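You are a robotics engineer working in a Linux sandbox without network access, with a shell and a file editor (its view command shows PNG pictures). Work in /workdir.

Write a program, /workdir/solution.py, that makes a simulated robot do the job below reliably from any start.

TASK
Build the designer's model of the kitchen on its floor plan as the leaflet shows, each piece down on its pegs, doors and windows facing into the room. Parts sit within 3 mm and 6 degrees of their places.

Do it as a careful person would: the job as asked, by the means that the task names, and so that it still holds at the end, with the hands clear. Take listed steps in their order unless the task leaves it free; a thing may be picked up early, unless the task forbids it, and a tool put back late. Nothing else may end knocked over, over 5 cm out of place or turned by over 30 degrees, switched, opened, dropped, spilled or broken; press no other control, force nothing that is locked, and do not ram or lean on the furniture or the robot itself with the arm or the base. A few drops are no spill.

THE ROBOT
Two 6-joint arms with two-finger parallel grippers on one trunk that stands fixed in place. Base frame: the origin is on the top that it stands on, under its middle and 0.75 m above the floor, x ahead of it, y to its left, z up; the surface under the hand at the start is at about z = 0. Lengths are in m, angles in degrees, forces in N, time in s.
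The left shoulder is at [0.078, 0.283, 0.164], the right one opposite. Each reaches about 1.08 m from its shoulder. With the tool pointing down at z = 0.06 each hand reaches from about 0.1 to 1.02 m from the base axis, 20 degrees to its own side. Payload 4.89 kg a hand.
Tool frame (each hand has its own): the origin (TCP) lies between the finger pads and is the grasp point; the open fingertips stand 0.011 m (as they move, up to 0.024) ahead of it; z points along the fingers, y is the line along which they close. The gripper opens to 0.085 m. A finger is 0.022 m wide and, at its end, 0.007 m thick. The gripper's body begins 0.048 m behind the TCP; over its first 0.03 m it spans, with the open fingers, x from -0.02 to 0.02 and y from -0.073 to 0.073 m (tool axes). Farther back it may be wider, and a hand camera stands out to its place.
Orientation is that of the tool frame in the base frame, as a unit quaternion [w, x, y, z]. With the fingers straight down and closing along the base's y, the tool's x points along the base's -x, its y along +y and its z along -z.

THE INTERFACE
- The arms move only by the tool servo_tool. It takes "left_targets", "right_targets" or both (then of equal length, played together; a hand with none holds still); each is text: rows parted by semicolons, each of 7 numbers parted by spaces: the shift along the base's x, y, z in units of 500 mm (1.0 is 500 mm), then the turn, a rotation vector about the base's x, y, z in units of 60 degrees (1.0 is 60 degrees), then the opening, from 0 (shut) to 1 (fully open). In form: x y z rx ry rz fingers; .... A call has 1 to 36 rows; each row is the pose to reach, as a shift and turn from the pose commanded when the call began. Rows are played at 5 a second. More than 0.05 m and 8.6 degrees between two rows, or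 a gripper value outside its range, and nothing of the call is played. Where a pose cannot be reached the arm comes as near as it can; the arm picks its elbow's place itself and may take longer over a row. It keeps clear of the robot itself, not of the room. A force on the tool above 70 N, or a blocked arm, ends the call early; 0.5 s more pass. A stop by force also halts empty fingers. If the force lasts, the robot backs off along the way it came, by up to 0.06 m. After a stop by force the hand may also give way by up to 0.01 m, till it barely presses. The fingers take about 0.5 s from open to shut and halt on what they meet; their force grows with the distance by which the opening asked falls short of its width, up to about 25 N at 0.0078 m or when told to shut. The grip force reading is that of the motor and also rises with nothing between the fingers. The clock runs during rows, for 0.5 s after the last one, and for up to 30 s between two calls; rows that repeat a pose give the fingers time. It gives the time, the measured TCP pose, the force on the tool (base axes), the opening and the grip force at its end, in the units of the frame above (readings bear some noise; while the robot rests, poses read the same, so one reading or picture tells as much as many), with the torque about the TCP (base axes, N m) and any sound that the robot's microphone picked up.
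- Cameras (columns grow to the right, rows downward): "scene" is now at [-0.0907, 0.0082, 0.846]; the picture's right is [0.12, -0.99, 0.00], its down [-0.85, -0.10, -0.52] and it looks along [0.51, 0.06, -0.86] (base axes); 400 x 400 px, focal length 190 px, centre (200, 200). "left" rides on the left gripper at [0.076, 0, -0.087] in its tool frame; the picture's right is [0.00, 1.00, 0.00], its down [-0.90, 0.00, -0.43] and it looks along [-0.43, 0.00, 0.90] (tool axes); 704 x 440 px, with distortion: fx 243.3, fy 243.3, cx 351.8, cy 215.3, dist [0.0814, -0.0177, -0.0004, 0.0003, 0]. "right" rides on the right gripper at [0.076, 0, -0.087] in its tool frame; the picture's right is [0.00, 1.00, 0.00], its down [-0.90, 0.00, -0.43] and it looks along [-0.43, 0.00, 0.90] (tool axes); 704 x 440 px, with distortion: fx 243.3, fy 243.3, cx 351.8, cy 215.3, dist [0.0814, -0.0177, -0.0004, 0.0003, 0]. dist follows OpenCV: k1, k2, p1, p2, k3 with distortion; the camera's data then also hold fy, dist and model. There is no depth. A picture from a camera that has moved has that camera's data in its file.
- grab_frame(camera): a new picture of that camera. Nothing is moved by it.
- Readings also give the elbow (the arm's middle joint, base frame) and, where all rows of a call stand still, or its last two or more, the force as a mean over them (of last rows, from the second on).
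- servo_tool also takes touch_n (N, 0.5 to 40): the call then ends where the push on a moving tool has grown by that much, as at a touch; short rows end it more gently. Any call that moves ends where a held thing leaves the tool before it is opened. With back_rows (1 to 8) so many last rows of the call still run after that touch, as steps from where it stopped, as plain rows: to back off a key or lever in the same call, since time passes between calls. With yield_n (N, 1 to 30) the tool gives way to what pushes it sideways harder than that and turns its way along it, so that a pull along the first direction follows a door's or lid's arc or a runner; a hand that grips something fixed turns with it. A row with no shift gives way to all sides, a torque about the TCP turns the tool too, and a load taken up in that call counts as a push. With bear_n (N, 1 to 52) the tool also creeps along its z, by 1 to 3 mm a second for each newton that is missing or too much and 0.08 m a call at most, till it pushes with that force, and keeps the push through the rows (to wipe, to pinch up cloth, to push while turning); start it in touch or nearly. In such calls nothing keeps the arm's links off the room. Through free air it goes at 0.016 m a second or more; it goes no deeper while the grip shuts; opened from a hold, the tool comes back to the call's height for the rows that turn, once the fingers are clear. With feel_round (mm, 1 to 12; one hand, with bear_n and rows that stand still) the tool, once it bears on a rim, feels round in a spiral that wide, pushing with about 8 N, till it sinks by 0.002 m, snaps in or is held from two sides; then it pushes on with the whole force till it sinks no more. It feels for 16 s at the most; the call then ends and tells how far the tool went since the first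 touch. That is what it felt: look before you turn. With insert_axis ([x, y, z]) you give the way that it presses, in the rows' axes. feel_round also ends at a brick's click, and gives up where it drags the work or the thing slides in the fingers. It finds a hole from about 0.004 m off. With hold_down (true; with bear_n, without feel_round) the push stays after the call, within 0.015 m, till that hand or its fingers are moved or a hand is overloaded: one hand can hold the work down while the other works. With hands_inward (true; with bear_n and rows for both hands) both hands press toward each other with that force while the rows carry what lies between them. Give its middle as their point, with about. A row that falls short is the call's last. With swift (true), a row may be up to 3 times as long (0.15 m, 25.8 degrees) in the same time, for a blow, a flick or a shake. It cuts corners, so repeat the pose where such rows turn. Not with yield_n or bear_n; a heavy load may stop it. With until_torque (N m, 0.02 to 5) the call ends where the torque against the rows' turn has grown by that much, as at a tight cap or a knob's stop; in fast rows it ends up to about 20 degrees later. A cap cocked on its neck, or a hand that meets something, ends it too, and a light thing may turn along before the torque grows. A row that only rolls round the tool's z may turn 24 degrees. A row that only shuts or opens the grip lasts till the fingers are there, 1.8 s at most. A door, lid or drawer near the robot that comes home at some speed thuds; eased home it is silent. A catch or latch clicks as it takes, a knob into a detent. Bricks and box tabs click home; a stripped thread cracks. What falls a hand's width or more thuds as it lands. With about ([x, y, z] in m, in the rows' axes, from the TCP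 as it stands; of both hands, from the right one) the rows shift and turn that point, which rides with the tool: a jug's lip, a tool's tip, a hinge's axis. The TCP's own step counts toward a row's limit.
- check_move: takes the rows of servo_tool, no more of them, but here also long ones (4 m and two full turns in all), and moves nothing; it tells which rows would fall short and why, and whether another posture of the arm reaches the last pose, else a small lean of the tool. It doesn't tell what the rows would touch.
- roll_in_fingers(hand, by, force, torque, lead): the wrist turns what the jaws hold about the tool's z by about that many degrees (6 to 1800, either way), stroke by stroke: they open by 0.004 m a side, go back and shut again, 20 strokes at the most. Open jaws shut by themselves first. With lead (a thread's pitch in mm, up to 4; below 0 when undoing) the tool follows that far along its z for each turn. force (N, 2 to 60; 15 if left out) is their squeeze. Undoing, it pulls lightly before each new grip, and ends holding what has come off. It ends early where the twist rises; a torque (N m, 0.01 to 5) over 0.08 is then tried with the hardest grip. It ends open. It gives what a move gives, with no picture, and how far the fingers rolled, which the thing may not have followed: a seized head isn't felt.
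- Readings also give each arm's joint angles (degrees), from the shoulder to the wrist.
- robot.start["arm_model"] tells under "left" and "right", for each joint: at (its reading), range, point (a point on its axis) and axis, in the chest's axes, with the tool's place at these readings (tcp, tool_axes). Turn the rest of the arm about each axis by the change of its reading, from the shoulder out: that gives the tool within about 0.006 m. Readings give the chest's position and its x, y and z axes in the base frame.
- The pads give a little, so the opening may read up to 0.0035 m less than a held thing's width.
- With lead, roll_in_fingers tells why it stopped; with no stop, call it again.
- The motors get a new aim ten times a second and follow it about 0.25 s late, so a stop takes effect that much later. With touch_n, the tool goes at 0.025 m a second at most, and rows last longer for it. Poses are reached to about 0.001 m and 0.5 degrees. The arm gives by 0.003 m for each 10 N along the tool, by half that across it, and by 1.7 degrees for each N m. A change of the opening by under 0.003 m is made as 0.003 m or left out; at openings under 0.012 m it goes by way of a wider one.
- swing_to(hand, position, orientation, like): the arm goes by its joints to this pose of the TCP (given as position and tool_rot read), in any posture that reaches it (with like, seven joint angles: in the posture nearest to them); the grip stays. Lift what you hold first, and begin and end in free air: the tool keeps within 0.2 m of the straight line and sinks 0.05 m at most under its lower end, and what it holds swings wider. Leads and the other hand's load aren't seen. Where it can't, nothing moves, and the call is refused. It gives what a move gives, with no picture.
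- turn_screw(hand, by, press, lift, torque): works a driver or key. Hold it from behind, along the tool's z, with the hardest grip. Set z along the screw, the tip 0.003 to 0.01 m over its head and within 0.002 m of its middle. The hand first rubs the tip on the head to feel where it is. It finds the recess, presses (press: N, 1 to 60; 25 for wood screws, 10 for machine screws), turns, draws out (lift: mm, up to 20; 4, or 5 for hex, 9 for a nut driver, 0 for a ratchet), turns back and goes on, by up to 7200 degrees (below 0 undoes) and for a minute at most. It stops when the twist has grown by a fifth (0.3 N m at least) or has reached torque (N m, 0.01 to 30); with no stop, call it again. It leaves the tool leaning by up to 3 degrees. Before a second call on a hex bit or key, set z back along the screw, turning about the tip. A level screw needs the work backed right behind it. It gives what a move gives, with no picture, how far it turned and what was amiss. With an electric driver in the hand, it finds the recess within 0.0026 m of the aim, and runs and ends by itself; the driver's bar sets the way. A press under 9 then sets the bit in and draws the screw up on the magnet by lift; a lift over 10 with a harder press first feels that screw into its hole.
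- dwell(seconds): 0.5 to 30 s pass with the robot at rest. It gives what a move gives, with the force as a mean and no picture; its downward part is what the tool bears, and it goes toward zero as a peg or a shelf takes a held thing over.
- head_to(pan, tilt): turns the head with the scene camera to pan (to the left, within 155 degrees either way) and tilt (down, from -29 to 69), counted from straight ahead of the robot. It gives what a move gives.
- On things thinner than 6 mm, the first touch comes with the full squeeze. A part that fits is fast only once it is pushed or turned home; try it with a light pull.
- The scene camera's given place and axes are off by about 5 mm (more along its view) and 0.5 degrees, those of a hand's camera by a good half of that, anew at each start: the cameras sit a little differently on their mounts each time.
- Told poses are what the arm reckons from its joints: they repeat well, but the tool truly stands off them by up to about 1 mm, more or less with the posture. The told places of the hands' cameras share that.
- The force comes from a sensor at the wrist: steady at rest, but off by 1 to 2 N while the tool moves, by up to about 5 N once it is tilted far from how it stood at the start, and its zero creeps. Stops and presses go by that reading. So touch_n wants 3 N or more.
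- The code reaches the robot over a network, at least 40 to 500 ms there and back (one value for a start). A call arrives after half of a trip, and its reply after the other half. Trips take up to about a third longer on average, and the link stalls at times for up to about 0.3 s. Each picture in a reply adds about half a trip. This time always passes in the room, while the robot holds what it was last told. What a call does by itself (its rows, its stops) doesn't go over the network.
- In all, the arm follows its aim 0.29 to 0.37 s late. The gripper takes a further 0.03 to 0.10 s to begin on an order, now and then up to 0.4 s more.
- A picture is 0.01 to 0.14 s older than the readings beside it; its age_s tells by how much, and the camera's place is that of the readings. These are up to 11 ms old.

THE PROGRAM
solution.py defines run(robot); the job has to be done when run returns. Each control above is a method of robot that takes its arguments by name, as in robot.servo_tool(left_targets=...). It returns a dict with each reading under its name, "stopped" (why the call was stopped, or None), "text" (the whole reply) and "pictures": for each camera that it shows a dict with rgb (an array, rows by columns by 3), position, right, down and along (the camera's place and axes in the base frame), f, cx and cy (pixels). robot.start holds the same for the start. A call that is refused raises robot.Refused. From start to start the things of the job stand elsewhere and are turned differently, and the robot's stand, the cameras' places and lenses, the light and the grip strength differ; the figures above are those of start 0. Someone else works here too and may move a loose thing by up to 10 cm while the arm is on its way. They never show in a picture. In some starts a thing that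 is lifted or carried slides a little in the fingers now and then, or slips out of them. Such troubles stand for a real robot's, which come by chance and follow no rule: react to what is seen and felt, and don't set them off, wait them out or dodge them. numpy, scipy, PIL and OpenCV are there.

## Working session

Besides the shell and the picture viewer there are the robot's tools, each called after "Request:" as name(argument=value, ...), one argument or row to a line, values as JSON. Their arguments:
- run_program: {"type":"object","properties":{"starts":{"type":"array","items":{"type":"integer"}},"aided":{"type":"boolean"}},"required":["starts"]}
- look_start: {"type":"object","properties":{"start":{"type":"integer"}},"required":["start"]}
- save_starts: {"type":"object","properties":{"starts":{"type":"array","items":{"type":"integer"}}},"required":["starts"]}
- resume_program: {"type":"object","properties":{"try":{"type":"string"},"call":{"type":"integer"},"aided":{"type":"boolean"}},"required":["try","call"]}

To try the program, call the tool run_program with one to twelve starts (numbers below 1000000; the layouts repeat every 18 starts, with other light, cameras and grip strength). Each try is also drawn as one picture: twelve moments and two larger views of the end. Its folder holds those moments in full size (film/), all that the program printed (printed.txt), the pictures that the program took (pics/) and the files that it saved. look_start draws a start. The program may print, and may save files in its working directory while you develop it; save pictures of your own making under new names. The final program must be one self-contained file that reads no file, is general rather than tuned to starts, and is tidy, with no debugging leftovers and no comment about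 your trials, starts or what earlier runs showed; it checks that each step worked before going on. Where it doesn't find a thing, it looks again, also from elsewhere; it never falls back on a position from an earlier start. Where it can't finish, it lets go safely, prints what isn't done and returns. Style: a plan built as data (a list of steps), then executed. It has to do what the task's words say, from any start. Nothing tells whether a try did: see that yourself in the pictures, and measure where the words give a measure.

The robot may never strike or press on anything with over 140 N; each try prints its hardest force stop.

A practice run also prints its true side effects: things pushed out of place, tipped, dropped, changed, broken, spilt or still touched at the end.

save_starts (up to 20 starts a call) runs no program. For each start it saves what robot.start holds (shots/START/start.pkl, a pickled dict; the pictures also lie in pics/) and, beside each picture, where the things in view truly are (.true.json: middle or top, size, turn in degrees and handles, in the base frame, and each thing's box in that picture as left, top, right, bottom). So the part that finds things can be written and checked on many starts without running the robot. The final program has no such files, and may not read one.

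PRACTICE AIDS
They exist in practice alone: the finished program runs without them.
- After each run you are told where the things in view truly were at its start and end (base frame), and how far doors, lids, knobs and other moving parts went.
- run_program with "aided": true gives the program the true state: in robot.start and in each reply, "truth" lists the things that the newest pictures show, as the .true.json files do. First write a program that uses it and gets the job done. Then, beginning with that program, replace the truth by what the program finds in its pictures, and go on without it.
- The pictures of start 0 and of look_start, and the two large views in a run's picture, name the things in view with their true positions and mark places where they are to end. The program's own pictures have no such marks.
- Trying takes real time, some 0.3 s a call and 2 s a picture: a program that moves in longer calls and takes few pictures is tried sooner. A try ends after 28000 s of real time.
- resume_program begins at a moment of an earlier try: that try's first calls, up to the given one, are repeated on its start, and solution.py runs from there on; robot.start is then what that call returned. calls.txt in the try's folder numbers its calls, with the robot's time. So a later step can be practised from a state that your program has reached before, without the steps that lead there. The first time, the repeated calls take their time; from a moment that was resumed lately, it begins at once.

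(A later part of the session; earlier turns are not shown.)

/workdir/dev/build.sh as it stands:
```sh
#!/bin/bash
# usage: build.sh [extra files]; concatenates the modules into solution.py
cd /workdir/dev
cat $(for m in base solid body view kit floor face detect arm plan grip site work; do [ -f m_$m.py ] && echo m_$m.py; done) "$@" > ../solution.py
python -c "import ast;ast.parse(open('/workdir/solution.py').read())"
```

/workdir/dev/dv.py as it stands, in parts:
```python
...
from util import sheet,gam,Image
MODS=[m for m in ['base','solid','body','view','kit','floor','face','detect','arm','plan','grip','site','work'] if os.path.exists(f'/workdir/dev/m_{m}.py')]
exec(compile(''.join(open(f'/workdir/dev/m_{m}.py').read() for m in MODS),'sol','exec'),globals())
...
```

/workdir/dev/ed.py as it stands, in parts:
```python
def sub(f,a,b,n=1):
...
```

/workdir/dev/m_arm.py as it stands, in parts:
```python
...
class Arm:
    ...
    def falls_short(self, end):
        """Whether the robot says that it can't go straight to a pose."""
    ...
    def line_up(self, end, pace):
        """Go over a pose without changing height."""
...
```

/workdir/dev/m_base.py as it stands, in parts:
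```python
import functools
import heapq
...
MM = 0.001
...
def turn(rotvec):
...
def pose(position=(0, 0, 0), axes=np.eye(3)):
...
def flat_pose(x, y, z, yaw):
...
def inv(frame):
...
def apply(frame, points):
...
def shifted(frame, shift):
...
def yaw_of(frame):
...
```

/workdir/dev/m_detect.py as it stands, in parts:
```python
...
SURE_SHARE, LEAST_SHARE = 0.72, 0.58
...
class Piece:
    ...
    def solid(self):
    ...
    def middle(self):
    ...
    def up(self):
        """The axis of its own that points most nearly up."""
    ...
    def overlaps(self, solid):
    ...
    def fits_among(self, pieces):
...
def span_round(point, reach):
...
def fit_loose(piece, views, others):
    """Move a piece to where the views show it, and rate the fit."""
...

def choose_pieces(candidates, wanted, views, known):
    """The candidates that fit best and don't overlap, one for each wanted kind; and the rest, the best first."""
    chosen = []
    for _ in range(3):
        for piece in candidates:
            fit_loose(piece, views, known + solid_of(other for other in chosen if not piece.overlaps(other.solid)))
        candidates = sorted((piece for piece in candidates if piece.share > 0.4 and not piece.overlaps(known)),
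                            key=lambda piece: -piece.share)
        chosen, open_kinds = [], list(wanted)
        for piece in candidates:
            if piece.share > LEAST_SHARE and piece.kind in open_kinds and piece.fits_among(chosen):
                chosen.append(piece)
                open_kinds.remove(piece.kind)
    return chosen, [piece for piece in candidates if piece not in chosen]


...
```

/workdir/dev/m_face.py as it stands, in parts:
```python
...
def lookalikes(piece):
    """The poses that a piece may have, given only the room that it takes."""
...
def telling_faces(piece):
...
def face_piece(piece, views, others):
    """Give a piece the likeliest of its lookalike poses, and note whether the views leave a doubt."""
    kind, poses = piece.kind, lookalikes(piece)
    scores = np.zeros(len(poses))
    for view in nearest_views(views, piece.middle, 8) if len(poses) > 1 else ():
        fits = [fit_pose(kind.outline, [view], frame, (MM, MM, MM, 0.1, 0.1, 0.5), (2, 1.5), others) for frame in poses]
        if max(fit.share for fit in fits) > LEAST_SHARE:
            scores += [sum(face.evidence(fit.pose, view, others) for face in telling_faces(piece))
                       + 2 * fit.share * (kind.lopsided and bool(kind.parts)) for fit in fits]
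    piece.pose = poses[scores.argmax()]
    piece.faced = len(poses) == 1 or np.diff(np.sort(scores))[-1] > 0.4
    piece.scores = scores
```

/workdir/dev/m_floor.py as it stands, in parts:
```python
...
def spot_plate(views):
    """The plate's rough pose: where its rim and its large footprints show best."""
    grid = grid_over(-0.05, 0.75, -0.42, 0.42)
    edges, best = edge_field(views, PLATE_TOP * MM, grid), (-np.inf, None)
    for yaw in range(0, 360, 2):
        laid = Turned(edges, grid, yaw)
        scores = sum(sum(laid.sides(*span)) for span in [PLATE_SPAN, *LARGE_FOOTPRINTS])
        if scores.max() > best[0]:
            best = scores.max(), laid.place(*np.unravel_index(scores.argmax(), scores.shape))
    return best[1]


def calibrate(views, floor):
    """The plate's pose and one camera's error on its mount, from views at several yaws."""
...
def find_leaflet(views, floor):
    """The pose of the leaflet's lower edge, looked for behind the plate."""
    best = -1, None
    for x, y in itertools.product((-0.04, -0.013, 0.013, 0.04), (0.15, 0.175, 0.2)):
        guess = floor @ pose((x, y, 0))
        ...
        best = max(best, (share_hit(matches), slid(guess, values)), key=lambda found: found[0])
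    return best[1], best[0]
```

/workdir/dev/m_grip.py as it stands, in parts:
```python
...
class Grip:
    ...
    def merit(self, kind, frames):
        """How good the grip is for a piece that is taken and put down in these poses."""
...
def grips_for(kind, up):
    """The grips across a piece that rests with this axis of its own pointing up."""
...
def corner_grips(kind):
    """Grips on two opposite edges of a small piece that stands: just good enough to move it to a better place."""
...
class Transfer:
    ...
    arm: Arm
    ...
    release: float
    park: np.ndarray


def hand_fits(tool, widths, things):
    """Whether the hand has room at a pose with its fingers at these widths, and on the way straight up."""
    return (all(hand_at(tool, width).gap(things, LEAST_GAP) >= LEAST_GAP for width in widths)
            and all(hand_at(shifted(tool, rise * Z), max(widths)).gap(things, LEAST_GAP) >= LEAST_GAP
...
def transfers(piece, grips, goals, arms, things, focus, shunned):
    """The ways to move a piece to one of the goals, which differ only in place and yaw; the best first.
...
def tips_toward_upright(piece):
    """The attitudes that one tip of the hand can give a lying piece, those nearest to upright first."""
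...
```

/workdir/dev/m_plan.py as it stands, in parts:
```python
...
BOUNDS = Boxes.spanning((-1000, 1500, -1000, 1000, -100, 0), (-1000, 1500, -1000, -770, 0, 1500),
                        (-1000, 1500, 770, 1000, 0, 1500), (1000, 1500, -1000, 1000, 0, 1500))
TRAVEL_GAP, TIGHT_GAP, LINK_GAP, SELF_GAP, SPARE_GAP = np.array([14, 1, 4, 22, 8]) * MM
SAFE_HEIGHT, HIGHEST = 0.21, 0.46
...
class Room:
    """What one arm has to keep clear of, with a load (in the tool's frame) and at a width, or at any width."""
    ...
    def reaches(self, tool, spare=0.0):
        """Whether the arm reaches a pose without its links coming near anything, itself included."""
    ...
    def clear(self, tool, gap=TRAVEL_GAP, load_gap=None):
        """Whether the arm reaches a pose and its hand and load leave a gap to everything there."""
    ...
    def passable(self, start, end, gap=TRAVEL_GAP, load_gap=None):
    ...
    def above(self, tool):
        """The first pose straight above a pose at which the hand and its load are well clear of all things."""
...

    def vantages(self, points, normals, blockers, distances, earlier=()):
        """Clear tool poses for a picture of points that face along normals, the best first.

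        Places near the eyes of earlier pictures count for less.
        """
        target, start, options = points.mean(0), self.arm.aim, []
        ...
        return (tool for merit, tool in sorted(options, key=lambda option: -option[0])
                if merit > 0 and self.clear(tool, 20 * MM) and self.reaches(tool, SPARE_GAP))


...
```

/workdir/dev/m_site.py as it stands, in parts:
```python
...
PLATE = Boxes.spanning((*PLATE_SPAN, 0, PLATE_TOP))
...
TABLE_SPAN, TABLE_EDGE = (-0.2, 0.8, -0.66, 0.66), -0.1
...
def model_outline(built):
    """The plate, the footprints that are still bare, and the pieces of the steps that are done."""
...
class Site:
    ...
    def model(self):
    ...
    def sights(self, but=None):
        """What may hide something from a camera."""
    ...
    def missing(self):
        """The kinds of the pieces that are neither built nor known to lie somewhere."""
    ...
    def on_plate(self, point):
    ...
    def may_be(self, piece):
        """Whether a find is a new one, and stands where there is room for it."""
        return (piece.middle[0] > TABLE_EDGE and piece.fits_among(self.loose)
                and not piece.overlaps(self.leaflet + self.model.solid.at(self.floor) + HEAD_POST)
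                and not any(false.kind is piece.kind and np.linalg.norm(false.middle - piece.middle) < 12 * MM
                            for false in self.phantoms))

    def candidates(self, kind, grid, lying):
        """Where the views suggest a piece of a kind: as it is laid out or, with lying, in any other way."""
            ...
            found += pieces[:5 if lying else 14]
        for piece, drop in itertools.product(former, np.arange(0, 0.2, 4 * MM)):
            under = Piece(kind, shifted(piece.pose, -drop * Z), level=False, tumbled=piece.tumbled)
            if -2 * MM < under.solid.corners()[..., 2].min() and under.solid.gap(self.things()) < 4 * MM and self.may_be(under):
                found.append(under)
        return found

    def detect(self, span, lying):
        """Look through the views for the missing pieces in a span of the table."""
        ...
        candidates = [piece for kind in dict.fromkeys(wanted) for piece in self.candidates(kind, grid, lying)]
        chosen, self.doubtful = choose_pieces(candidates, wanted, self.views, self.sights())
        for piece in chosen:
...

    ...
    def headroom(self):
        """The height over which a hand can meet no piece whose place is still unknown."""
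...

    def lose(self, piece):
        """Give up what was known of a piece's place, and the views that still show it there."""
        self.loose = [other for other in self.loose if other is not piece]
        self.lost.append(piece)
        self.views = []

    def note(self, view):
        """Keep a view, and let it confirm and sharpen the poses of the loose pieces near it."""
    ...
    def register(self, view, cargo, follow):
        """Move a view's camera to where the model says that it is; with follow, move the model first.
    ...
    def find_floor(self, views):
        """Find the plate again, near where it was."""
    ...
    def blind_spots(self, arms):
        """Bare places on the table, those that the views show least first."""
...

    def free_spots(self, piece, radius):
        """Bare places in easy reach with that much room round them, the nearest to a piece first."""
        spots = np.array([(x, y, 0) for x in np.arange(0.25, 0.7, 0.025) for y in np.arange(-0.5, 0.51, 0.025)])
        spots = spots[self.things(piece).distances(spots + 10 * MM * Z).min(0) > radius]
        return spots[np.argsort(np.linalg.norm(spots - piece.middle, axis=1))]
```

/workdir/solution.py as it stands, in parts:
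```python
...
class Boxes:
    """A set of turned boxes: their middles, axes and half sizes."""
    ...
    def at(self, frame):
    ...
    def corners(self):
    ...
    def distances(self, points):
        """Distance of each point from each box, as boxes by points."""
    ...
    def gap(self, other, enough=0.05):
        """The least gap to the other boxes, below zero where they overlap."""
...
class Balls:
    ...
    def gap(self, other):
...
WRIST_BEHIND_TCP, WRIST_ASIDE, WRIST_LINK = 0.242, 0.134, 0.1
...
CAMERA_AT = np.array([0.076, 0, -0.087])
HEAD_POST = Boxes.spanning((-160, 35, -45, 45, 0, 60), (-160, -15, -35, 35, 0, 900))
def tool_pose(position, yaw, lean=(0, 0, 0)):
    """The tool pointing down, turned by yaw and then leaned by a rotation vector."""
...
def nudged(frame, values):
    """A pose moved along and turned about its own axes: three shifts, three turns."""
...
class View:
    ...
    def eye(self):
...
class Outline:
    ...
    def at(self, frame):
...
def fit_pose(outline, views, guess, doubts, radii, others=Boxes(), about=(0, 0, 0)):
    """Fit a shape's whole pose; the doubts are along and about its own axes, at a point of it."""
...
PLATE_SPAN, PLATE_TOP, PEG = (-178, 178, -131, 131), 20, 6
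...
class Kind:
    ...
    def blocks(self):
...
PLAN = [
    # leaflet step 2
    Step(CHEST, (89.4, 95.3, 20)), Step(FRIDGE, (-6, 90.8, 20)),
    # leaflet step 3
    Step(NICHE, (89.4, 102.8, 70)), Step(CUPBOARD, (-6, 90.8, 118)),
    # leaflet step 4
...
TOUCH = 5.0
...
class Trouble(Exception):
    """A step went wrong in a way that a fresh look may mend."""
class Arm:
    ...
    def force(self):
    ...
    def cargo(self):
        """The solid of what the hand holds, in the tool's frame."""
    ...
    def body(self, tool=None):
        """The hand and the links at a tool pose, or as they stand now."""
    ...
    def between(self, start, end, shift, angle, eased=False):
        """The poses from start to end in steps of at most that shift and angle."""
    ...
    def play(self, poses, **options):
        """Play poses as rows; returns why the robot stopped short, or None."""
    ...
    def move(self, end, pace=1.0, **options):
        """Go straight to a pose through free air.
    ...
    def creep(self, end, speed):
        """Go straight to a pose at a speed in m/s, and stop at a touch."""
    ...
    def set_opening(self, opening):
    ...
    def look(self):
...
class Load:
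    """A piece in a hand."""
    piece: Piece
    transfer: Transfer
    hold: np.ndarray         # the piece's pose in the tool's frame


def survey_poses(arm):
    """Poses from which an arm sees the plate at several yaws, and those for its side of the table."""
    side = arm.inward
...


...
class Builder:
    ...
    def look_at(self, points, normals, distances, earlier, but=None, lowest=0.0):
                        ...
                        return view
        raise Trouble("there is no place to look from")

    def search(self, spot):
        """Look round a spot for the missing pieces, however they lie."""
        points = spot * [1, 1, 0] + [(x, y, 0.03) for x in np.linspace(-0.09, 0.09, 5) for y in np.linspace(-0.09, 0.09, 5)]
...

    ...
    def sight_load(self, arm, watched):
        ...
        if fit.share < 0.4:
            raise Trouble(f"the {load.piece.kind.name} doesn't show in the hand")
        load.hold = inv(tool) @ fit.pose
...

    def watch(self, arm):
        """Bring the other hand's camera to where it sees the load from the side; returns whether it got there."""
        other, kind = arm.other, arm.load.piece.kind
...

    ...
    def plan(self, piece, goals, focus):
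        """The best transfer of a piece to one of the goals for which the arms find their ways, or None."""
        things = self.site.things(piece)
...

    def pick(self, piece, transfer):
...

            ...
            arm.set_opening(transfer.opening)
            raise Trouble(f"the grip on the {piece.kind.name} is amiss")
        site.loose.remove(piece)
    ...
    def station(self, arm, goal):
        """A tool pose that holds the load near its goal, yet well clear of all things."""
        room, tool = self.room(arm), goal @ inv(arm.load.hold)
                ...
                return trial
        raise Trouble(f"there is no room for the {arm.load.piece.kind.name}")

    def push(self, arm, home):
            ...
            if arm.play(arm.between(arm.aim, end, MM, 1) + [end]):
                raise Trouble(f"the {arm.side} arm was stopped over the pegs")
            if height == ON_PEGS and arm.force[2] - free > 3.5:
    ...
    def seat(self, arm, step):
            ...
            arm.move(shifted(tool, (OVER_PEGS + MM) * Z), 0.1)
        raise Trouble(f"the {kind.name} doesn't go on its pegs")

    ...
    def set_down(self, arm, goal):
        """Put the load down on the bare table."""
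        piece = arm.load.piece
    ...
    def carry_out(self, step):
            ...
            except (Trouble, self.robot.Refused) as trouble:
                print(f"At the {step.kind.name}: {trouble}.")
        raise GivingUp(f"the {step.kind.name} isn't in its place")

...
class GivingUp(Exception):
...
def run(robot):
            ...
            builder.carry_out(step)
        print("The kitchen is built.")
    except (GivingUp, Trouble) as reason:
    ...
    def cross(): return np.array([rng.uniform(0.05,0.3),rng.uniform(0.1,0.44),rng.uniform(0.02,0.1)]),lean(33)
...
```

```bash
cd /workdir/dev
python - <<'E'
from ed import sub
sub('m_site.py','''        return (piece.middle[0] > TABLE_EDGE and piece.fits_among(self.loose)
                and not piece.overlaps(self.leaflet + self.model.solid.at(self.floor) + HEAD_POST)
''','''        model = sum((step.kind.blocks.at(step.pose) for step in self.built), PLATE).at(self.floor)
        return (piece.middle[0] > TABLE_EDGE and piece.fits_among(self.loose)
                and not piece.overlaps(self.leaflet + model + HEAD_POST)
''')
sub('m_site.py','''        for piece, drop in itertools.product(former, np.arange(0, 0.2, 4 * MM)):
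            under = Piece(kind, shifted(piece.pose, -drop * Z), level=False, tumbled=piece.tumbled)
            if -2 * MM < under.solid.corners()[..., 2].min() and under.solid.gap(self.things()) < 4 * MM and self.may_be(under):
                found.append(under)
        return found
''','''        things = self.things() + BOUNDS
        for piece in former:
            for drop in np.arange(0, piece.solid.corners()[..., 2].min() + 2 * MM, 4 * MM):
                under = Piece(kind, shifted(piece.pose, -drop * Z), level=False, tumbled=piece.tumbled)
                if under.solid.gap(things) < 4 * MM and self.may_be(under):
                    found.append(under)
        return found
''')
sub('m_site.py','choose_pieces(candidates, wanted, self.views, self.sights())','choose_pieces(candidates, wanted, self.views, self.sights(), self.may_be)')
sub('m_detect.py','def choose_pieces(candidates, wanted, views, known):','def choose_pieces(candidates, wanted, views, known, may_be):')
sub('m_detect.py','''        candidates = sorted((piece for piece in candidates if piece.share > 0.4 and not piece.overlaps(known)),
                            key=lambda piece: -piece.share)
''','''        candidates = [piece for piece in candidates if piece.share > 0.4 and may_be(piece)]
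        candidates.sort(key=lambda piece: -piece.share)
''')
sub('m_site.py','''    def lose(self, piece):
        """Give up what was known of a piece's place, and the views that still show it there."""
        self.loose = [other for other in self.loose if other is not piece]
        self.lost.append(piece)
        self.views = []
''','''    def take(self, piece):
        self.loose = [other for other in self.loose if other is not piece]
        self.bare_racks += piece.rack

    def lose(self, piece):
        """Give up what was known of a piece's place, and the views that still show it there."""
        self.take(piece)
        self.lost.append(piece)
        self.views = []

    def doubt(self, piece):
        """Keep a piece's place only as a guess, which fresh views have to bear out."""
        self.lose(piece)
        self.loose.append(piece)
        piece.sure = False
''')
sub('m_site.py','''    def free_spots(self, piece, radius):
        """Bare places in easy reach with that much room round them, the nearest to a piece first."""
        spots = np.array([(x, y, 0) for x in np.arange(0.25, 0.7, 0.025) for y in np.arange(-0.5, 0.51, 0.025)])
        spots = spots[self.things(piece).distances(spots + 10 * MM * Z).min(0) > radius]
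        return spots[np.argsort(np.linalg.norm(spots - piece.middle, axis=1))]
''','''    def resting_places(self, piece, attitude):
        """Poses for a piece in an attitude, on bare places near it that leave room for the fingers."""
        half = np.abs(attitude @ piece.kind.half)
        spots = np.array([(x, y, 0) for x in np.arange(0.2, 0.7, 0.025) for y in np.arange(-0.5, 0.51, 0.025)])
        room = self.things(piece).distances(spots + 10 * MM * Z).min(0) - np.hypot(*half[:2])
        awkward = np.linalg.norm(spots - piece.middle, axis=1) + 5 * np.maximum(0.045 - room, 0) + 0.2 * (spots[:, 0] < 0.27)
        resting = pose(half[2] * Z, attitude) @ pose(-piece.kind.middle)
        best = [spots[k] for k in np.argsort(awkward) if room[k] > 0.012][:16:4]
        return [flat_pose(*spot, yaw) @ resting for spot in best for yaw in range(0, 360, 30)]
''')
sub('m_grip.py','''    park: np.ndarray

''','''    park: np.ndarray

    def tool_at(self, piece):
        return piece.pose @ self.turn @ self.grip.tool

''')
sub('m_face.py','''    piece.scores = scores
''','''    piece.scores = scores
''')
E
cat > m_move.py <<'E'


# ----------------------------------------------------------------------------
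# Getting about with two arms
# ----------------------------------------------------------------------------

CARRY_PACE = 0.6


class Mover:
    def __init__(self, robot):
        self.robot, self.site = robot, None
        self.arms = right, left = Arm(robot, "right"), Arm(robot, "left")
        right.other, left.other = left, right

    def room(self, arm, other_tool=None):
        """An arm's room, with the other arm at a pose or as it stands."""
        things = self.site.things() + arm.other.cargo.at(arm.other.tool if other_tool is None else other_tool)
        return Room(arm, things, other_tool, arm.cargo, arm.width if arm.load else None)

    def way(self, arm, goal):
        """A low way for a load, or one above all pieces for an empty hand; or None."""
        return self.room(arm).way(arm.aim, goal, 0 if arm.load else SAFE_HEIGHT)

    def go(self, arm, goal):
        if np.allclose(arm.aim, goal, atol=MM):
            return
        way = self.way(arm, goal)
        if way is None:
            raise Trouble(f"the {arm.side} arm finds no way")
        for corner in way:
            arm.move(corner, CARRY_PACE if arm.load else 1)

    def rise(self, arm):
        """Go straight up till the hand and its load are clear of all things."""
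        end = self.room(arm).above(arm.aim)
        if end[2, 3] > arm.aim[2, 3]:
            arm.move(end, 0.2 if arm.load else 0.4)

    def make_way(self, arm, park):
        """Send the other arm to a park; this one draws back first if it is in the way."""
        other = arm.other
        if np.linalg.norm(other.aim[:3, 3] - park[:3, 3]) > 0.01:
            if not arm.load and self.way(other, park) is None:
                self.go(arm, arm.parks[0])
            self.go(other, park)

    def gets_to(self, arm, goal, park):
        """Whether an empty hand would find a way to a goal once the other arm is at a park."""
        room = self.room(arm, park)
        return room.way(arm.aim if room.reaches(arm.aim) else arm.parks[0], goal, SAFE_HEIGHT) is not None
E
cat > m_find.py <<'E'


# ----------------------------------------------------------------------------
# Looking
# ----------------------------------------------------------------------------

NEAR_LOOKS, WIDE_LOOKS = (0.15, 0.19, 0.24, 0.3), (0.24, 0.3, 0.36)


class GivingUp(Exception):
    """The job can't be finished."""


def survey_poses(arm):
    """Poses from which an arm sees the plate at several yaws, and those for its side of the table."""
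    side = arm.inward
    over_plate = [tool_pose((0.34, 0, 0.28), 0, 10 * Y), tool_pose((0.33, -0.02 * side, 0.19), -90 * side),
                  tool_pose((0.33, 0.02 * side, 0.19), 90 * side), tool_pose((0.27, -0.03 * side, 0.24), 180)]
    along_side = []
    for x, yaw, lean, z in ((0.25, 90, 25, 0.27), (0.42, 90, 25, 0.28), (0.58, 90, 25, 0.31),
                            (0.54, 0, 25, 0.32), (0.45, -90, 0, 0.27), (0.25, -90, 0, 0.26)):
        y = 0.268 * x - 0.297 - WRIST_BEHIND_TCP * np.sin(np.radians(lean))
        along_side.append(tool_pose((x, side * y, z), side * yaw, -side * lean * X))
    return over_plate, along_side


def face_points(kind, frame, normals):
    """Points spread over some sides of a piece at a pose, with their normals."""
    spread = np.array(list(itertools.product((-0.9, 0, 0.9), repeat=2)))
    points = [kind.middle + normal * (kind.half + 0.5 * MM) + np.insert(part, np.abs(normal).argmax(), 0) * kind.half
              for normal in normals for part in spread]
    return apply(frame, points), np.repeat(normals, len(spread), axis=0) @ frame[:3, :3].T


def patch_round(spot, reach, height):
    """Points of a level square round a spot."""
    steps = np.linspace(-reach, reach, 5)
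    return spot * [1, 1, 0] + [(x, y, height) for x in steps for y in steps]


class Finder(Mover):
    def survey(self):
        """Find the plate, the leaflet and the pieces."""
        for arm in self.arms:
            arm.move(shifted(arm.aim, (0.33 - arm.aim[2, 3]) * Z))
        self.arms[1].move(tool_pose((0.5, 0.33, 0.33), 0))
        views = []
        for arm in self.arms:
            floor, plate_views = self.study_plate(arm)
            views += plate_views
            for tool in survey_poses(arm)[1]:
                arm.move(tool)
                views.append(arm.look())
        self.site = Site(floor, find_leaflet(views, floor), views)
        self.site.detect(TABLE_SPAN, False)

    def study_plate(self, arm):
        """Look at the plate from several yaws, which also tells how the arm's camera sits on its mount."""
        for shift in (0, 0, 0), (0.03, 0, 0.05), (-0.03, 0, 0.09):
            views = []
            for tool in survey_poses(arm)[0]:
                arm.move(shifted(tool, shift))
                views.append(arm.look())
            floor, mount, share = calibrate(views, spot_plate(views))
            if share > 0.6:
                arm.mount = mount
                for view in views:
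                    view.camera = nudged(view.told, mount)
                return floor, views
        raise GivingUp("the floor plan can't be found")

    def look_at(self, points, normals, distances, earlier, blockers):
        """A picture of points that face along normals, from a good place away from those of earlier ones."""
        site, eyes = self.site, [view.eye for view in earlier]
        arms = sorted(self.arms, key=lambda arm: np.linalg.norm(arm.shoulder - points.mean(0)), reverse=len(eyes) == 3)
        for arm in arms:
            for park in arm.other.parks:
                vantages = self.room(arm, park).vantages(points, normals, blockers, distances, eyes, site.headroom())
                for tool in itertools.islice(vantages, 5):
                    if self.gets_to(arm, tool, park):
                        self.make_way(arm, park)
                        self.go(arm, tool)
                        view = arm.look()
                        site.note(view)
                        return view
        raise Trouble("there is no place to look from")

    def look_over(self, points, count):
        views = []
        for _ in range(count):
            views.append(self.look_at(points, Z, WIDE_LOOKS, views, self.site.sights()))
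        return views

    def examine(self, piece):
        """Look closely at an unsure find, and keep or drop it."""
        site, views = self.site, []
        points, normals = face_points(piece.kind, piece.pose, (X, Y, Z, -X, -Y, -Z))
        while len(views) < 2 or len(views) < 3 and abs(piece.share - LEAST_SHARE) < 0.06:
            views.append(self.look_at(points, normals, NEAR_LOOKS, views, site.sights(piece)))
            if len(views) > 1:
                fit_loose(piece, views, site.sights(piece))
        piece.sure = piece.share > LEAST_SHARE
        if not piece.sure:
            site.loose.remove(piece)
            site.phantoms.append(piece)

    def verify(self):
        for piece in itertools.islice(iter(self.site.next_unsure, None), len(PLAN)):
            self.examine(piece)

    def search(self, spot):
        """Look round a spot for the missing pieces, however they lie."""
        site, views = self.site, []
        while site.missing() and len(views) < 4:
            for _ in range(2):
                views.append(self.look_at(patch_round(spot, 0.09, 0.03), Z, WIDE_LOOKS, views, site.sights()))
            site.detect(span_round(spot, 0.22), True)
            self.verify()

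    def find_pieces(self):
        """Look till the places of all loose pieces are known: where they were last, then all over the table."""
        site, searched = self.site, []

        def search_at(spots):
            for spot in spots:
                if site.missing() and all(np.linalg.norm((spot - former)[:2]) > 0.15 for former in searched):
                    searched.append(spot)
                    self.search(spot)

        site.phantoms = []
        self.verify()
        search_at([piece.middle for piece in site.lost])
        if site.missing():
            site.detect(TABLE_SPAN, True)
            self.verify()
            search_at(site.blind_spots(self.arms))
        site.lost, site.doubtful = [], []

    def face(self, piece):
        """Look at a piece till it is clear which way round it lies, or five looks have not told."""
        site, views = self.site, []
        while not piece.faced:
            face_piece(piece, site.views, site.sights(piece))
            if piece.faced or len(views) == 5:
                return
            points, normals = [], []
            for frame, face in itertools.product(lookalikes(piece), telling_faces(piece)):
                marked = face.points[face.pattern > 0.2]
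                marked = marked[np.linspace(0, len(marked) - 1, 12).astype(int)] + MM * face.normal
                points += list(apply(frame, marked))
                normals += [frame[:3, :3] @ face.normal] * len(marked)
            views.append(self.look_at(np.array(points), np.array(normals), NEAR_LOOKS[:3], views, site.sights()))
E
cat > m_hand.py <<'E'


# ----------------------------------------------------------------------------
# Taking pieces and putting them down
# ----------------------------------------------------------------------------

FIRST_LIFT, OVER_PEGS, ON_PEGS, HOME, SECOND_LOOK = np.array([12, 8, 2.5, -1.2, 30]) * MM
# Where the pushes aim beside the place, in mm; before each group the load is looked at anew from higher up.
NUDGES = (((0, 0),), ((0, 0), (1, 0), (-1, 0)), ((0, 0), (0, 1), (0, -1)))


@dataclass(eq=False)
class Load:
    """A piece in a hand."""
    piece: Piece
    transfer: Transfer
    hold: np.ndarray         # the piece's pose in the tool's frame

    def fit(self, views, tool, others):
        """Fit the piece as it was held, unless the views show it clearly better slid or tipped in the fingers."""
        about, across = self.transfer.grip.contact, np.abs(self.hold[1, :3]) > 0.7
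        loose = np.r_[~across, across]

        def fit_from(slide, doubt, radii):
            start = nudged(tool @ self.hold @ pose(about), slide) @ pose(-about)
            doubts = np.where(loose, doubt, np.repeat([1, 0.4], 3)) * np.repeat([MM, 1], 3)
            return fit_pose(self.piece.kind.outline, views, start, doubts, radii, others, about)

        held = fit_from(np.zeros(6), 1.5, (3, 2, 1.5, 1.5))
        if held.even_share > 0.85:
            return held
        slides = np.diag(np.repeat([5 * MM, 6], 3))[loose]
        slid = max((fit_from(slide, 4, (7, 4, 2.5, 1.5, 1.5)) for slide in (np.zeros(6), *slides, *-slides)),
                   key=lambda fit: fit.even_share)
        return slid if slid.even_share > held.even_share + 0.2 / len(views) else held


def is_seated(kind, frame, place):
    """Whether a piece at a pose has its holes down over the pegs of a place."""
    misses = apply(frame, kind.hole_points) - apply(place, kind.hole_points)
    return np.linalg.norm(misses[:, :2], axis=1).max() < 4 * MM and np.abs(misses[:, 2]).max() < 3.3 * MM


class Handler(Finder):
    def __init__(self, robot):
        super().__init__(robot)
        self.shunned = []        # the arms and tool poses of grips that have failed

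    def plan(self, piece, grips, goals, focus):
        """The best transfer of a piece to one of the goals for which the arms find their ways, or None."""
        things, shunned = self.site.things(piece), list(self.shunned)
        for transfer in itertools.islice(transfers(piece, grips, goals, self.arms, things, focus, shunned), 12):
            arm, grip, tool = transfer.arm, transfer.grip, transfer.tool_at(piece)
            laden = Room(arm, things, transfer.park, piece.kind.solid.at(inv(grip.tool)), grip.width)
            if (self.gets_to(arm, self.room(arm).above(tool), transfer.park)
                    and laden.way(shifted(tool, FIRST_LIFT * Z), laden.above(transfer.goal @ grip.tool)) is not None):
                return transfer
            shunned.append((arm, tool))
        return None

    def approach(self, piece, transfer):
        """Bring the open hand over a piece, and see on the way that it is still there."""
        arm, site = transfer.arm, self.site
        self.make_way(arm, transfer.park)
        arm.opening, room = transfer.opening, self.room(arm)
        hover = room.above(transfer.tool_at(piece))
        high = shifted(hover, (SAFE_HEIGHT - hover[2, 3]) * Z)
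        if high[2, 3] > hover[2, 3] + 0.03 and room.passable(hover, high):
            self.go(arm, high)
            site.note(arm.look())
            arm.move(self.room(arm).above(transfer.tool_at(piece)))
        else:
            self.go(arm, hover)
        site.note(arm.look())
        arm.line_up(transfer.tool_at(piece), 0.2)

    def pick(self, piece, transfer):
        self.approach(piece, transfer)
        arm, grip, site, tool = transfer.arm, transfer.grip, self.site, transfer.tool_at(piece)
        try:
            if not hand_fits(tool, (grip.width, transfer.opening), site.things(piece)) or arm.falls_short(tool):
                raise Trouble(f"the fingers don't get to the {piece.kind.name}")
            arm.creep(tool, 0.025)
            arm.set_opening(0)
            if not -4.5 * MM < arm.width - grip.width < 2 * MM:
                arm.set_opening(transfer.opening)
                raise Trouble(f"the grip on the {piece.kind.name} is amiss")
        except Trouble:
            self.shunned.append((arm, tool))
            site.doubt(piece)
            raise
        site.take(piece)
        arm.load = Load(piece, transfer, inv(grip.tool))
        arm.move(shifted(arm.aim, FIRST_LIFT * Z), 0.1)

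    def station(self, arm, goal):
        """A tool pose that holds the load near its goal, yet well clear of all things."""
        room, tool = self.room(arm), goal @ inv(arm.load.hold)
        asides = sorted(itertools.product((0, -9 * MM, 9 * MM), repeat=2), key=np.linalg.norm)
        for rise, (x, y) in itertools.product(np.arange(16 * MM, 0.2, 4 * MM), asides):
            trial = shifted(tool, self.site.floor[:3, :3] @ (x, y, rise))
            if room.clear(trial, 4 * MM, 9 * MM):
                return trial
        raise Trouble(f"there is no room for the {arm.load.piece.kind.name}")

    def watch(self, arm, goal):
        """Bring the other hand's camera to where it sees the load from the side; returns whether it got there."""
        other, kind, home = arm.other, arm.load.piece.kind, goal @ inv(arm.load.hold)
        points, normals = face_points(kind, shifted(goal, OVER_PEGS * Z), (X, Y, -X, -Y))
        rooms = [self.room(other, tool) for tool in (home, shifted(arm.aim, 0.04 * Z))]
        vantages = self.room(other).vantages(points, normals, self.site.sights() + arm.body(home)[0],
                                             np.array([0.13, 0.17, 0.22]) + kind.half.max() / 2, [apply(home, CAMERA_AT)])
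        for tool in itertools.islice((tool for tool in vantages if all(room.clear(tool) for room in rooms)), 12):
            if self.way(other, tool) is not None:
                self.go(other, tool)
                return True
        return False

    def sight_load(self, arm, watched, earlier=None):
        """Where the load is beside the model, by its hand's camera and, if watched, by the other's.

        An earlier picture by the same camera shows the load alike, but before another background.
        """
        load, site, views = arm.load, self.site, [arm.look()]
        tool = site.register(views[0], arm.cargo.at(arm.tool), True) @ arm.tool
        if earlier:
            earlier.camera = views[0].camera
            views.append(earlier)
        if watched:
            views.append(arm.other.look())
            site.register(views[-1], arm.cargo.at(arm.tool), False)
        fit = load.fit(views, tool, site.sights())
        if fit.count and fit.share < 0.4:
            raise Trouble(f"the {load.piece.kind.name} doesn't show in the hand")
        load.hold = inv(tool) @ fit.pose
        return fit

    def push(self, arm, home):
        """Push the load down over its pegs; returns False if it stands on them."""
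        free = arm.force[2]
        for height in ON_PEGS, HOME:
            end = shifted(home, height * Z)
            if arm.play(arm.between(arm.aim, end, MM, 1) + [end]):
                raise Trouble(f"the {arm.side} arm was stopped over the pegs")
            if height == ON_PEGS and arm.force[2] - free > 3.5:
                return False
        return True

    def seat(self, arm, step):
        """Bring the load over its pegs and push it down on them; returns its pose on the floor plan."""
        site, kind, watched = self.site, step.kind, False
        place = step.pose @ flat_pose(0, 0, 0, 30 * round(yaw_of(inv(site.floor) @ arm.load.transfer.goal) / 30))

        def home_by(fit, nudge=(0, 0)):
            return site.floor @ pose(np.r_[nudge, 0] * MM) @ place @ inv(fit.pose) @ arm.tool

        for group, nudges in enumerate(NUDGES):
            self.rise(arm)
            station = self.station(arm, site.floor @ place)
            self.go(arm, shifted(station, SECOND_LOOK * Z))
            earlier = arm.look()
            arm.move(station, 0.3)
            if not watched and (group or kind.racked):
                watched = self.watch(arm, site.floor @ place)
            home = home_by(self.sight_load(arm, watched, earlier))
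            arm.line_up(home, 0.1)
            if arm.play(arm.between(arm.aim, shifted(home, OVER_PEGS * Z), 4 * MM, 1) + [shifted(home, OVER_PEGS * Z)],
                        touch_n=TOUCH):
                continue
            for nudge in nudges:
                home = home_by(self.sight_load(arm, watched), nudge)
                arm.move(shifted(home, OVER_PEGS * Z), 0.05)
                if self.push(arm, home) and is_seated(kind, self.sight_load(arm, watched).pose, site.floor @ place):
                    return place
                arm.move(shifted(home, (OVER_PEGS + MM) * Z), 0.1)
        raise Trouble(f"the {kind.name} doesn't go on its pegs")

    def let_go(self, arm):
        load, arm.load = arm.load, None
        arm.set_opening(load.transfer.release)

    def set_down(self, arm, goal):
        """Put the load down on the bare table."""
        piece = arm.load.piece
        self.go(arm, self.station(arm, goal))
        arm.load.hold = inv(arm.tool) @ arm.load.fit([arm.look()], arm.tool, self.site.sights()).pose
        tool = goal @ inv(arm.load.hold)
        arm.line_up(tool, 0.2)
        arm.play(arm.between(arm.aim, shifted(tool, -6 * MM * Z), 1.5 * MM, 1), touch_n=3)
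        self.let_go(arm)
        piece.pose, piece.level, piece.faced = goal, True, piece.faced and not piece.tumbled
        self.site.doubt(piece)
        self.rise(arm)

    def put_aside(self, arm):
        """Put the load down on a bare place, with the same side up."""
        load, site = arm.load, self.site
        self.rise(arm)
        held = Piece(load.piece.kind, arm.tool @ load.hold)
        attitude = turn(180 * X if held.up[2] < 0 else 90 * np.cross(held.up, Z))
        widths, room = (arm.width, load.transfer.release), self.room(arm)
        for goal in site.resting_places(held, attitude):
            tool = goal @ inv(load.hold)
            if hand_fits(tool, widths, room.things) and room.reaches(tool) and self.way(arm, room.above(tool)) is not None:
                return self.set_down(arm, goal)
        raise Trouble(f"there is no place to put the {held.kind.name}")

    def restage(self, piece):
        """Move a piece to a bare place and, if it lies, tip it toward upright; returns whether that could be done."""
        grips = grips_for(piece.kind, tuple(piece.up))
        if piece.up[2] > 0:
            options = [(np.eye(3), grips), (np.eye(3), corner_grips(piece.kind))]
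        else:
            options = [(attitude, grips) for attitude in tips_toward_upright(piece)]
        for attitude, grips in options:
            goals = self.site.resting_places(piece, attitude)
            transfer = goals and self.plan(piece, grips, goals, goals[0][:3, 3])
            if transfer:
                self.pick(piece, transfer)
                self.set_down(transfer.arm, transfer.goal)
                return True
        return False
E
cat > m_work.py <<'E'


# ----------------------------------------------------------------------------
# Carrying out the plan
# ----------------------------------------------------------------------------

TRIES, POOR_GRIP = 9, -0.2


class Builder(Handler):
    def mend(self):
        """After a trouble: note what has dropped, empty the hands, lift them clear and find what has moved."""
        site = self.site
        for arm in self.arms:
            if arm.dropped:
                piece = Piece(arm.load.piece.kind, arm.tool @ arm.load.hold, tumbled=True)
                arm.load = None
                site.lose(piece)
            self.rise(arm)
        for arm in self.arms:
            if arm.load and not arm.load.piece.kind.racked:
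                self.make_way(arm, arm.load.transfer.park)
                self.put_aside(arm)
        if site.floor_lost and not self.holder:
            site.find_floor(self.look_over(patch_round(site.floor[:3, 3], 0.15, 0.02), 3))
        if site.lost and not self.holder:
            self.find_pieces()

    @property
    def holder(self):
        return next((arm for arm in self.arms if arm.load), None)

    def fetch(self, step):
        """Take the piece for a step, or do the next thing that has to come before that."""
        site, kind = self.site, step.kind
        if kind not in [piece.kind for piece in site.loose] or not all(piece.sure for piece in site.loose):
            self.find_pieces()
        pieces = [piece for piece in site.loose if piece.kind is kind or site.on_plate(piece.middle)]
        if not any(piece.kind is kind for piece in pieces):
            raise Trouble(f"the {kind.name} can't be found")
        piece = min(pieces, key=lambda piece: (piece.kind is kind, np.linalg.norm(piece.middle - site.floor[:3, 3])))
        self.face(piece)
        transfer = None
        if piece.kind is kind and piece.up[2] > 0:
            goals = [site.floor @ step.pose @ flat_pose(0, 0, 0, yaw) for yaw in kind.free_turns]
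            transfer = self.plan(piece, grips_for(kind, tuple(Z)), goals, site.floor[:3, 3])
        if transfer and (kind.racked or piece in self.restaged
                         or piece.faced and transfer.grip.merit(kind, (piece.pose, transfer.goal)) > POOR_GRIP):
            self.pick(piece, transfer)
        elif self.restage(piece):
            self.restaged.append(piece)
        elif transfer:
            self.pick(piece, transfer)
        else:
            self.shunned = []
            site.doubt(piece)
            raise Trouble(f"the {piece.kind.name} can't be taken")

    def stands(self, step, views):
        """Whether views, and more of them if need be, show a step's piece down on its pegs."""
        site, kind, views = self.site, step.kind, list(views)
        others = model_outline(tuple(done for done in site.built if done is not step)).solid.at(site.floor)
        place = site.floor @ step.pose
        for looks_left in 2, 1, 0:
            fit = fit_pose(kind.outline, views, place, np.repeat([2 * MM, 1.5], 3), (5, 3, 2, 1.5), others, kind.middle)
            if fit.merit > 0.42 and is_seated(kind, fit.pose, place):
                return True
            if looks_left:
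                points, normals = face_points(kind, place, (X, Y, Z, -X, -Y))
                views.append(self.look_at(points, normals, NEAR_LOOKS, views, others + site.leaflet))
                site.register(views[-1], Boxes(), False)
        return False

    def undo(self, step):
        """Count a step as open again, and its piece as lost."""
        site = self.site
        site.built = tuple(done for done in site.built if done is not step)
        site.lose(Piece(step.kind, site.floor @ step.pose @ pose(PEG * MM * Z), tumbled=True))

    def place(self, arm, step):
        """Seat the load, let go of it and see that it stays."""
        site = self.site
        self.seat(arm, step)
        self.let_go(arm)
        site.built += (step,)
        self.rise(arm)
        view = arm.look()
        site.register(view, Boxes(), True)
        if not self.stands(step, [view]):
            self.undo(step)
            raise Trouble(f"the {step.kind.name} isn't down on its pegs")

    def carry_out(self, step):
        self.shunned, self.restaged = [], []
        for _ in range(TRIES):
            try:
                self.mend()
                if step not in self.site.built and not self.holder:
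                    self.fetch(step)
                if self.holder:
                    self.place(self.holder, step)
            except (Trouble, self.robot.Refused) as trouble:
                print(f"At the {step.kind.name}: {trouble}.")
            if step in self.site.built:
                return
        raise GivingUp(f"the {step.kind.name} isn't in its place")

    def inspect(self):
        """Look the whole model over, and open the steps again whose pieces have left their places."""
        site = self.site
        views = self.look_over(patch_round(site.floor[:3, 3], 0.12, 0.06), 3)
        for view in views:
            site.register(view, Boxes(), view is views[0])
        for step in PLAN:
            if not self.stands(step, views):
                self.undo(step)

    def finish(self):
        """Put down what a hand still holds, and take both hands away."""
        for arm in self.arms:
            with contextlib.suppress(Trouble, self.robot.Refused):
                if arm.load and not arm.dropped:
                    self.put_aside(arm)
            with contextlib.suppress(Trouble, self.robot.Refused):
                if arm.load and not arm.dropped:
                    arm.play(arm.between(arm.aim, shifted(arm.aim, -arm.aim[2, 3] * Z), 3 * MM, 1), touch_n=3)
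            with contextlib.suppress(Trouble, self.robot.Refused):
                if arm.load:
                    self.let_go(arm)
                self.rise(arm)
        for arm in self.arms:
            with contextlib.suppress(Trouble, self.robot.Refused):
                self.make_way(arm, arm.other.parks[0])


def run(robot):
    builder = Builder(robot)
    try:
        builder.survey()
        for step in PLAN:
            builder.carry_out(step)
        builder.inspect()
        for step in PLAN:
            builder.carry_out(step)
    except (GivingUp, Trouble, robot.Refused) as reason:
        print(f"Stopped: {reason}.")
    if builder.site:
        builder.finish()
    undone = [step.kind.name for step in PLAN if not builder.site or step not in builder.site.built]
    print(f"Not in place: {', '.join(undone)}." if undone else "The kitchen is built.")
E
python - <<'E'
from ed import sub
sub('m_base.py','import functools','import contextlib\nimport functools')
sub('m_floor.py','''    return best[1], best[0]''','''    return best[1]''')
sub('m_plan.py','''    def vantages(self, points, normals, blockers, distances, earlier=()):
        """Clear tool poses for a picture of points that face along normals, the best first.

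        Places near the eyes of earlier pictures count for less.
        """''','''    def vantages(self, points, normals, blockers, distances, earlier, headroom=0.0):
        """Clear tool poses, with the hand above a height, for a picture of points that face along normals.

        The best comes first; places near the eyes of earlier pictures count for less.
        """''')
sub('m_plan.py','''                if merit > 0 and self.clear(tool, 20 * MM) and self.reaches(tool, SPARE_GAP))''','''                if merit > 0 and self.hand.at(tool).corners()[..., 2].min() > headroom
                and self.clear(tool, 20 * MM) and self.reaches(tool, SPARE_GAP))''')
sub('m_hand.py','''        self.shunned = []        # the arms and tool poses of grips that have failed
''','''        self.shunned = []        # the arms and tool poses of grips that have failed
        self.restaged = []       # the pieces that have been moved to a better place
''')
sub('build.sh','site work;','site move find hand work;')
sub('dv.py',"'site','work']","'site','move','find','hand','work']")
E
./build.sh; cd ..; python -c "exec(open('solution.py').read())"; wc solution.py
```

```text
  2218  12691 106920 solution.py
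```

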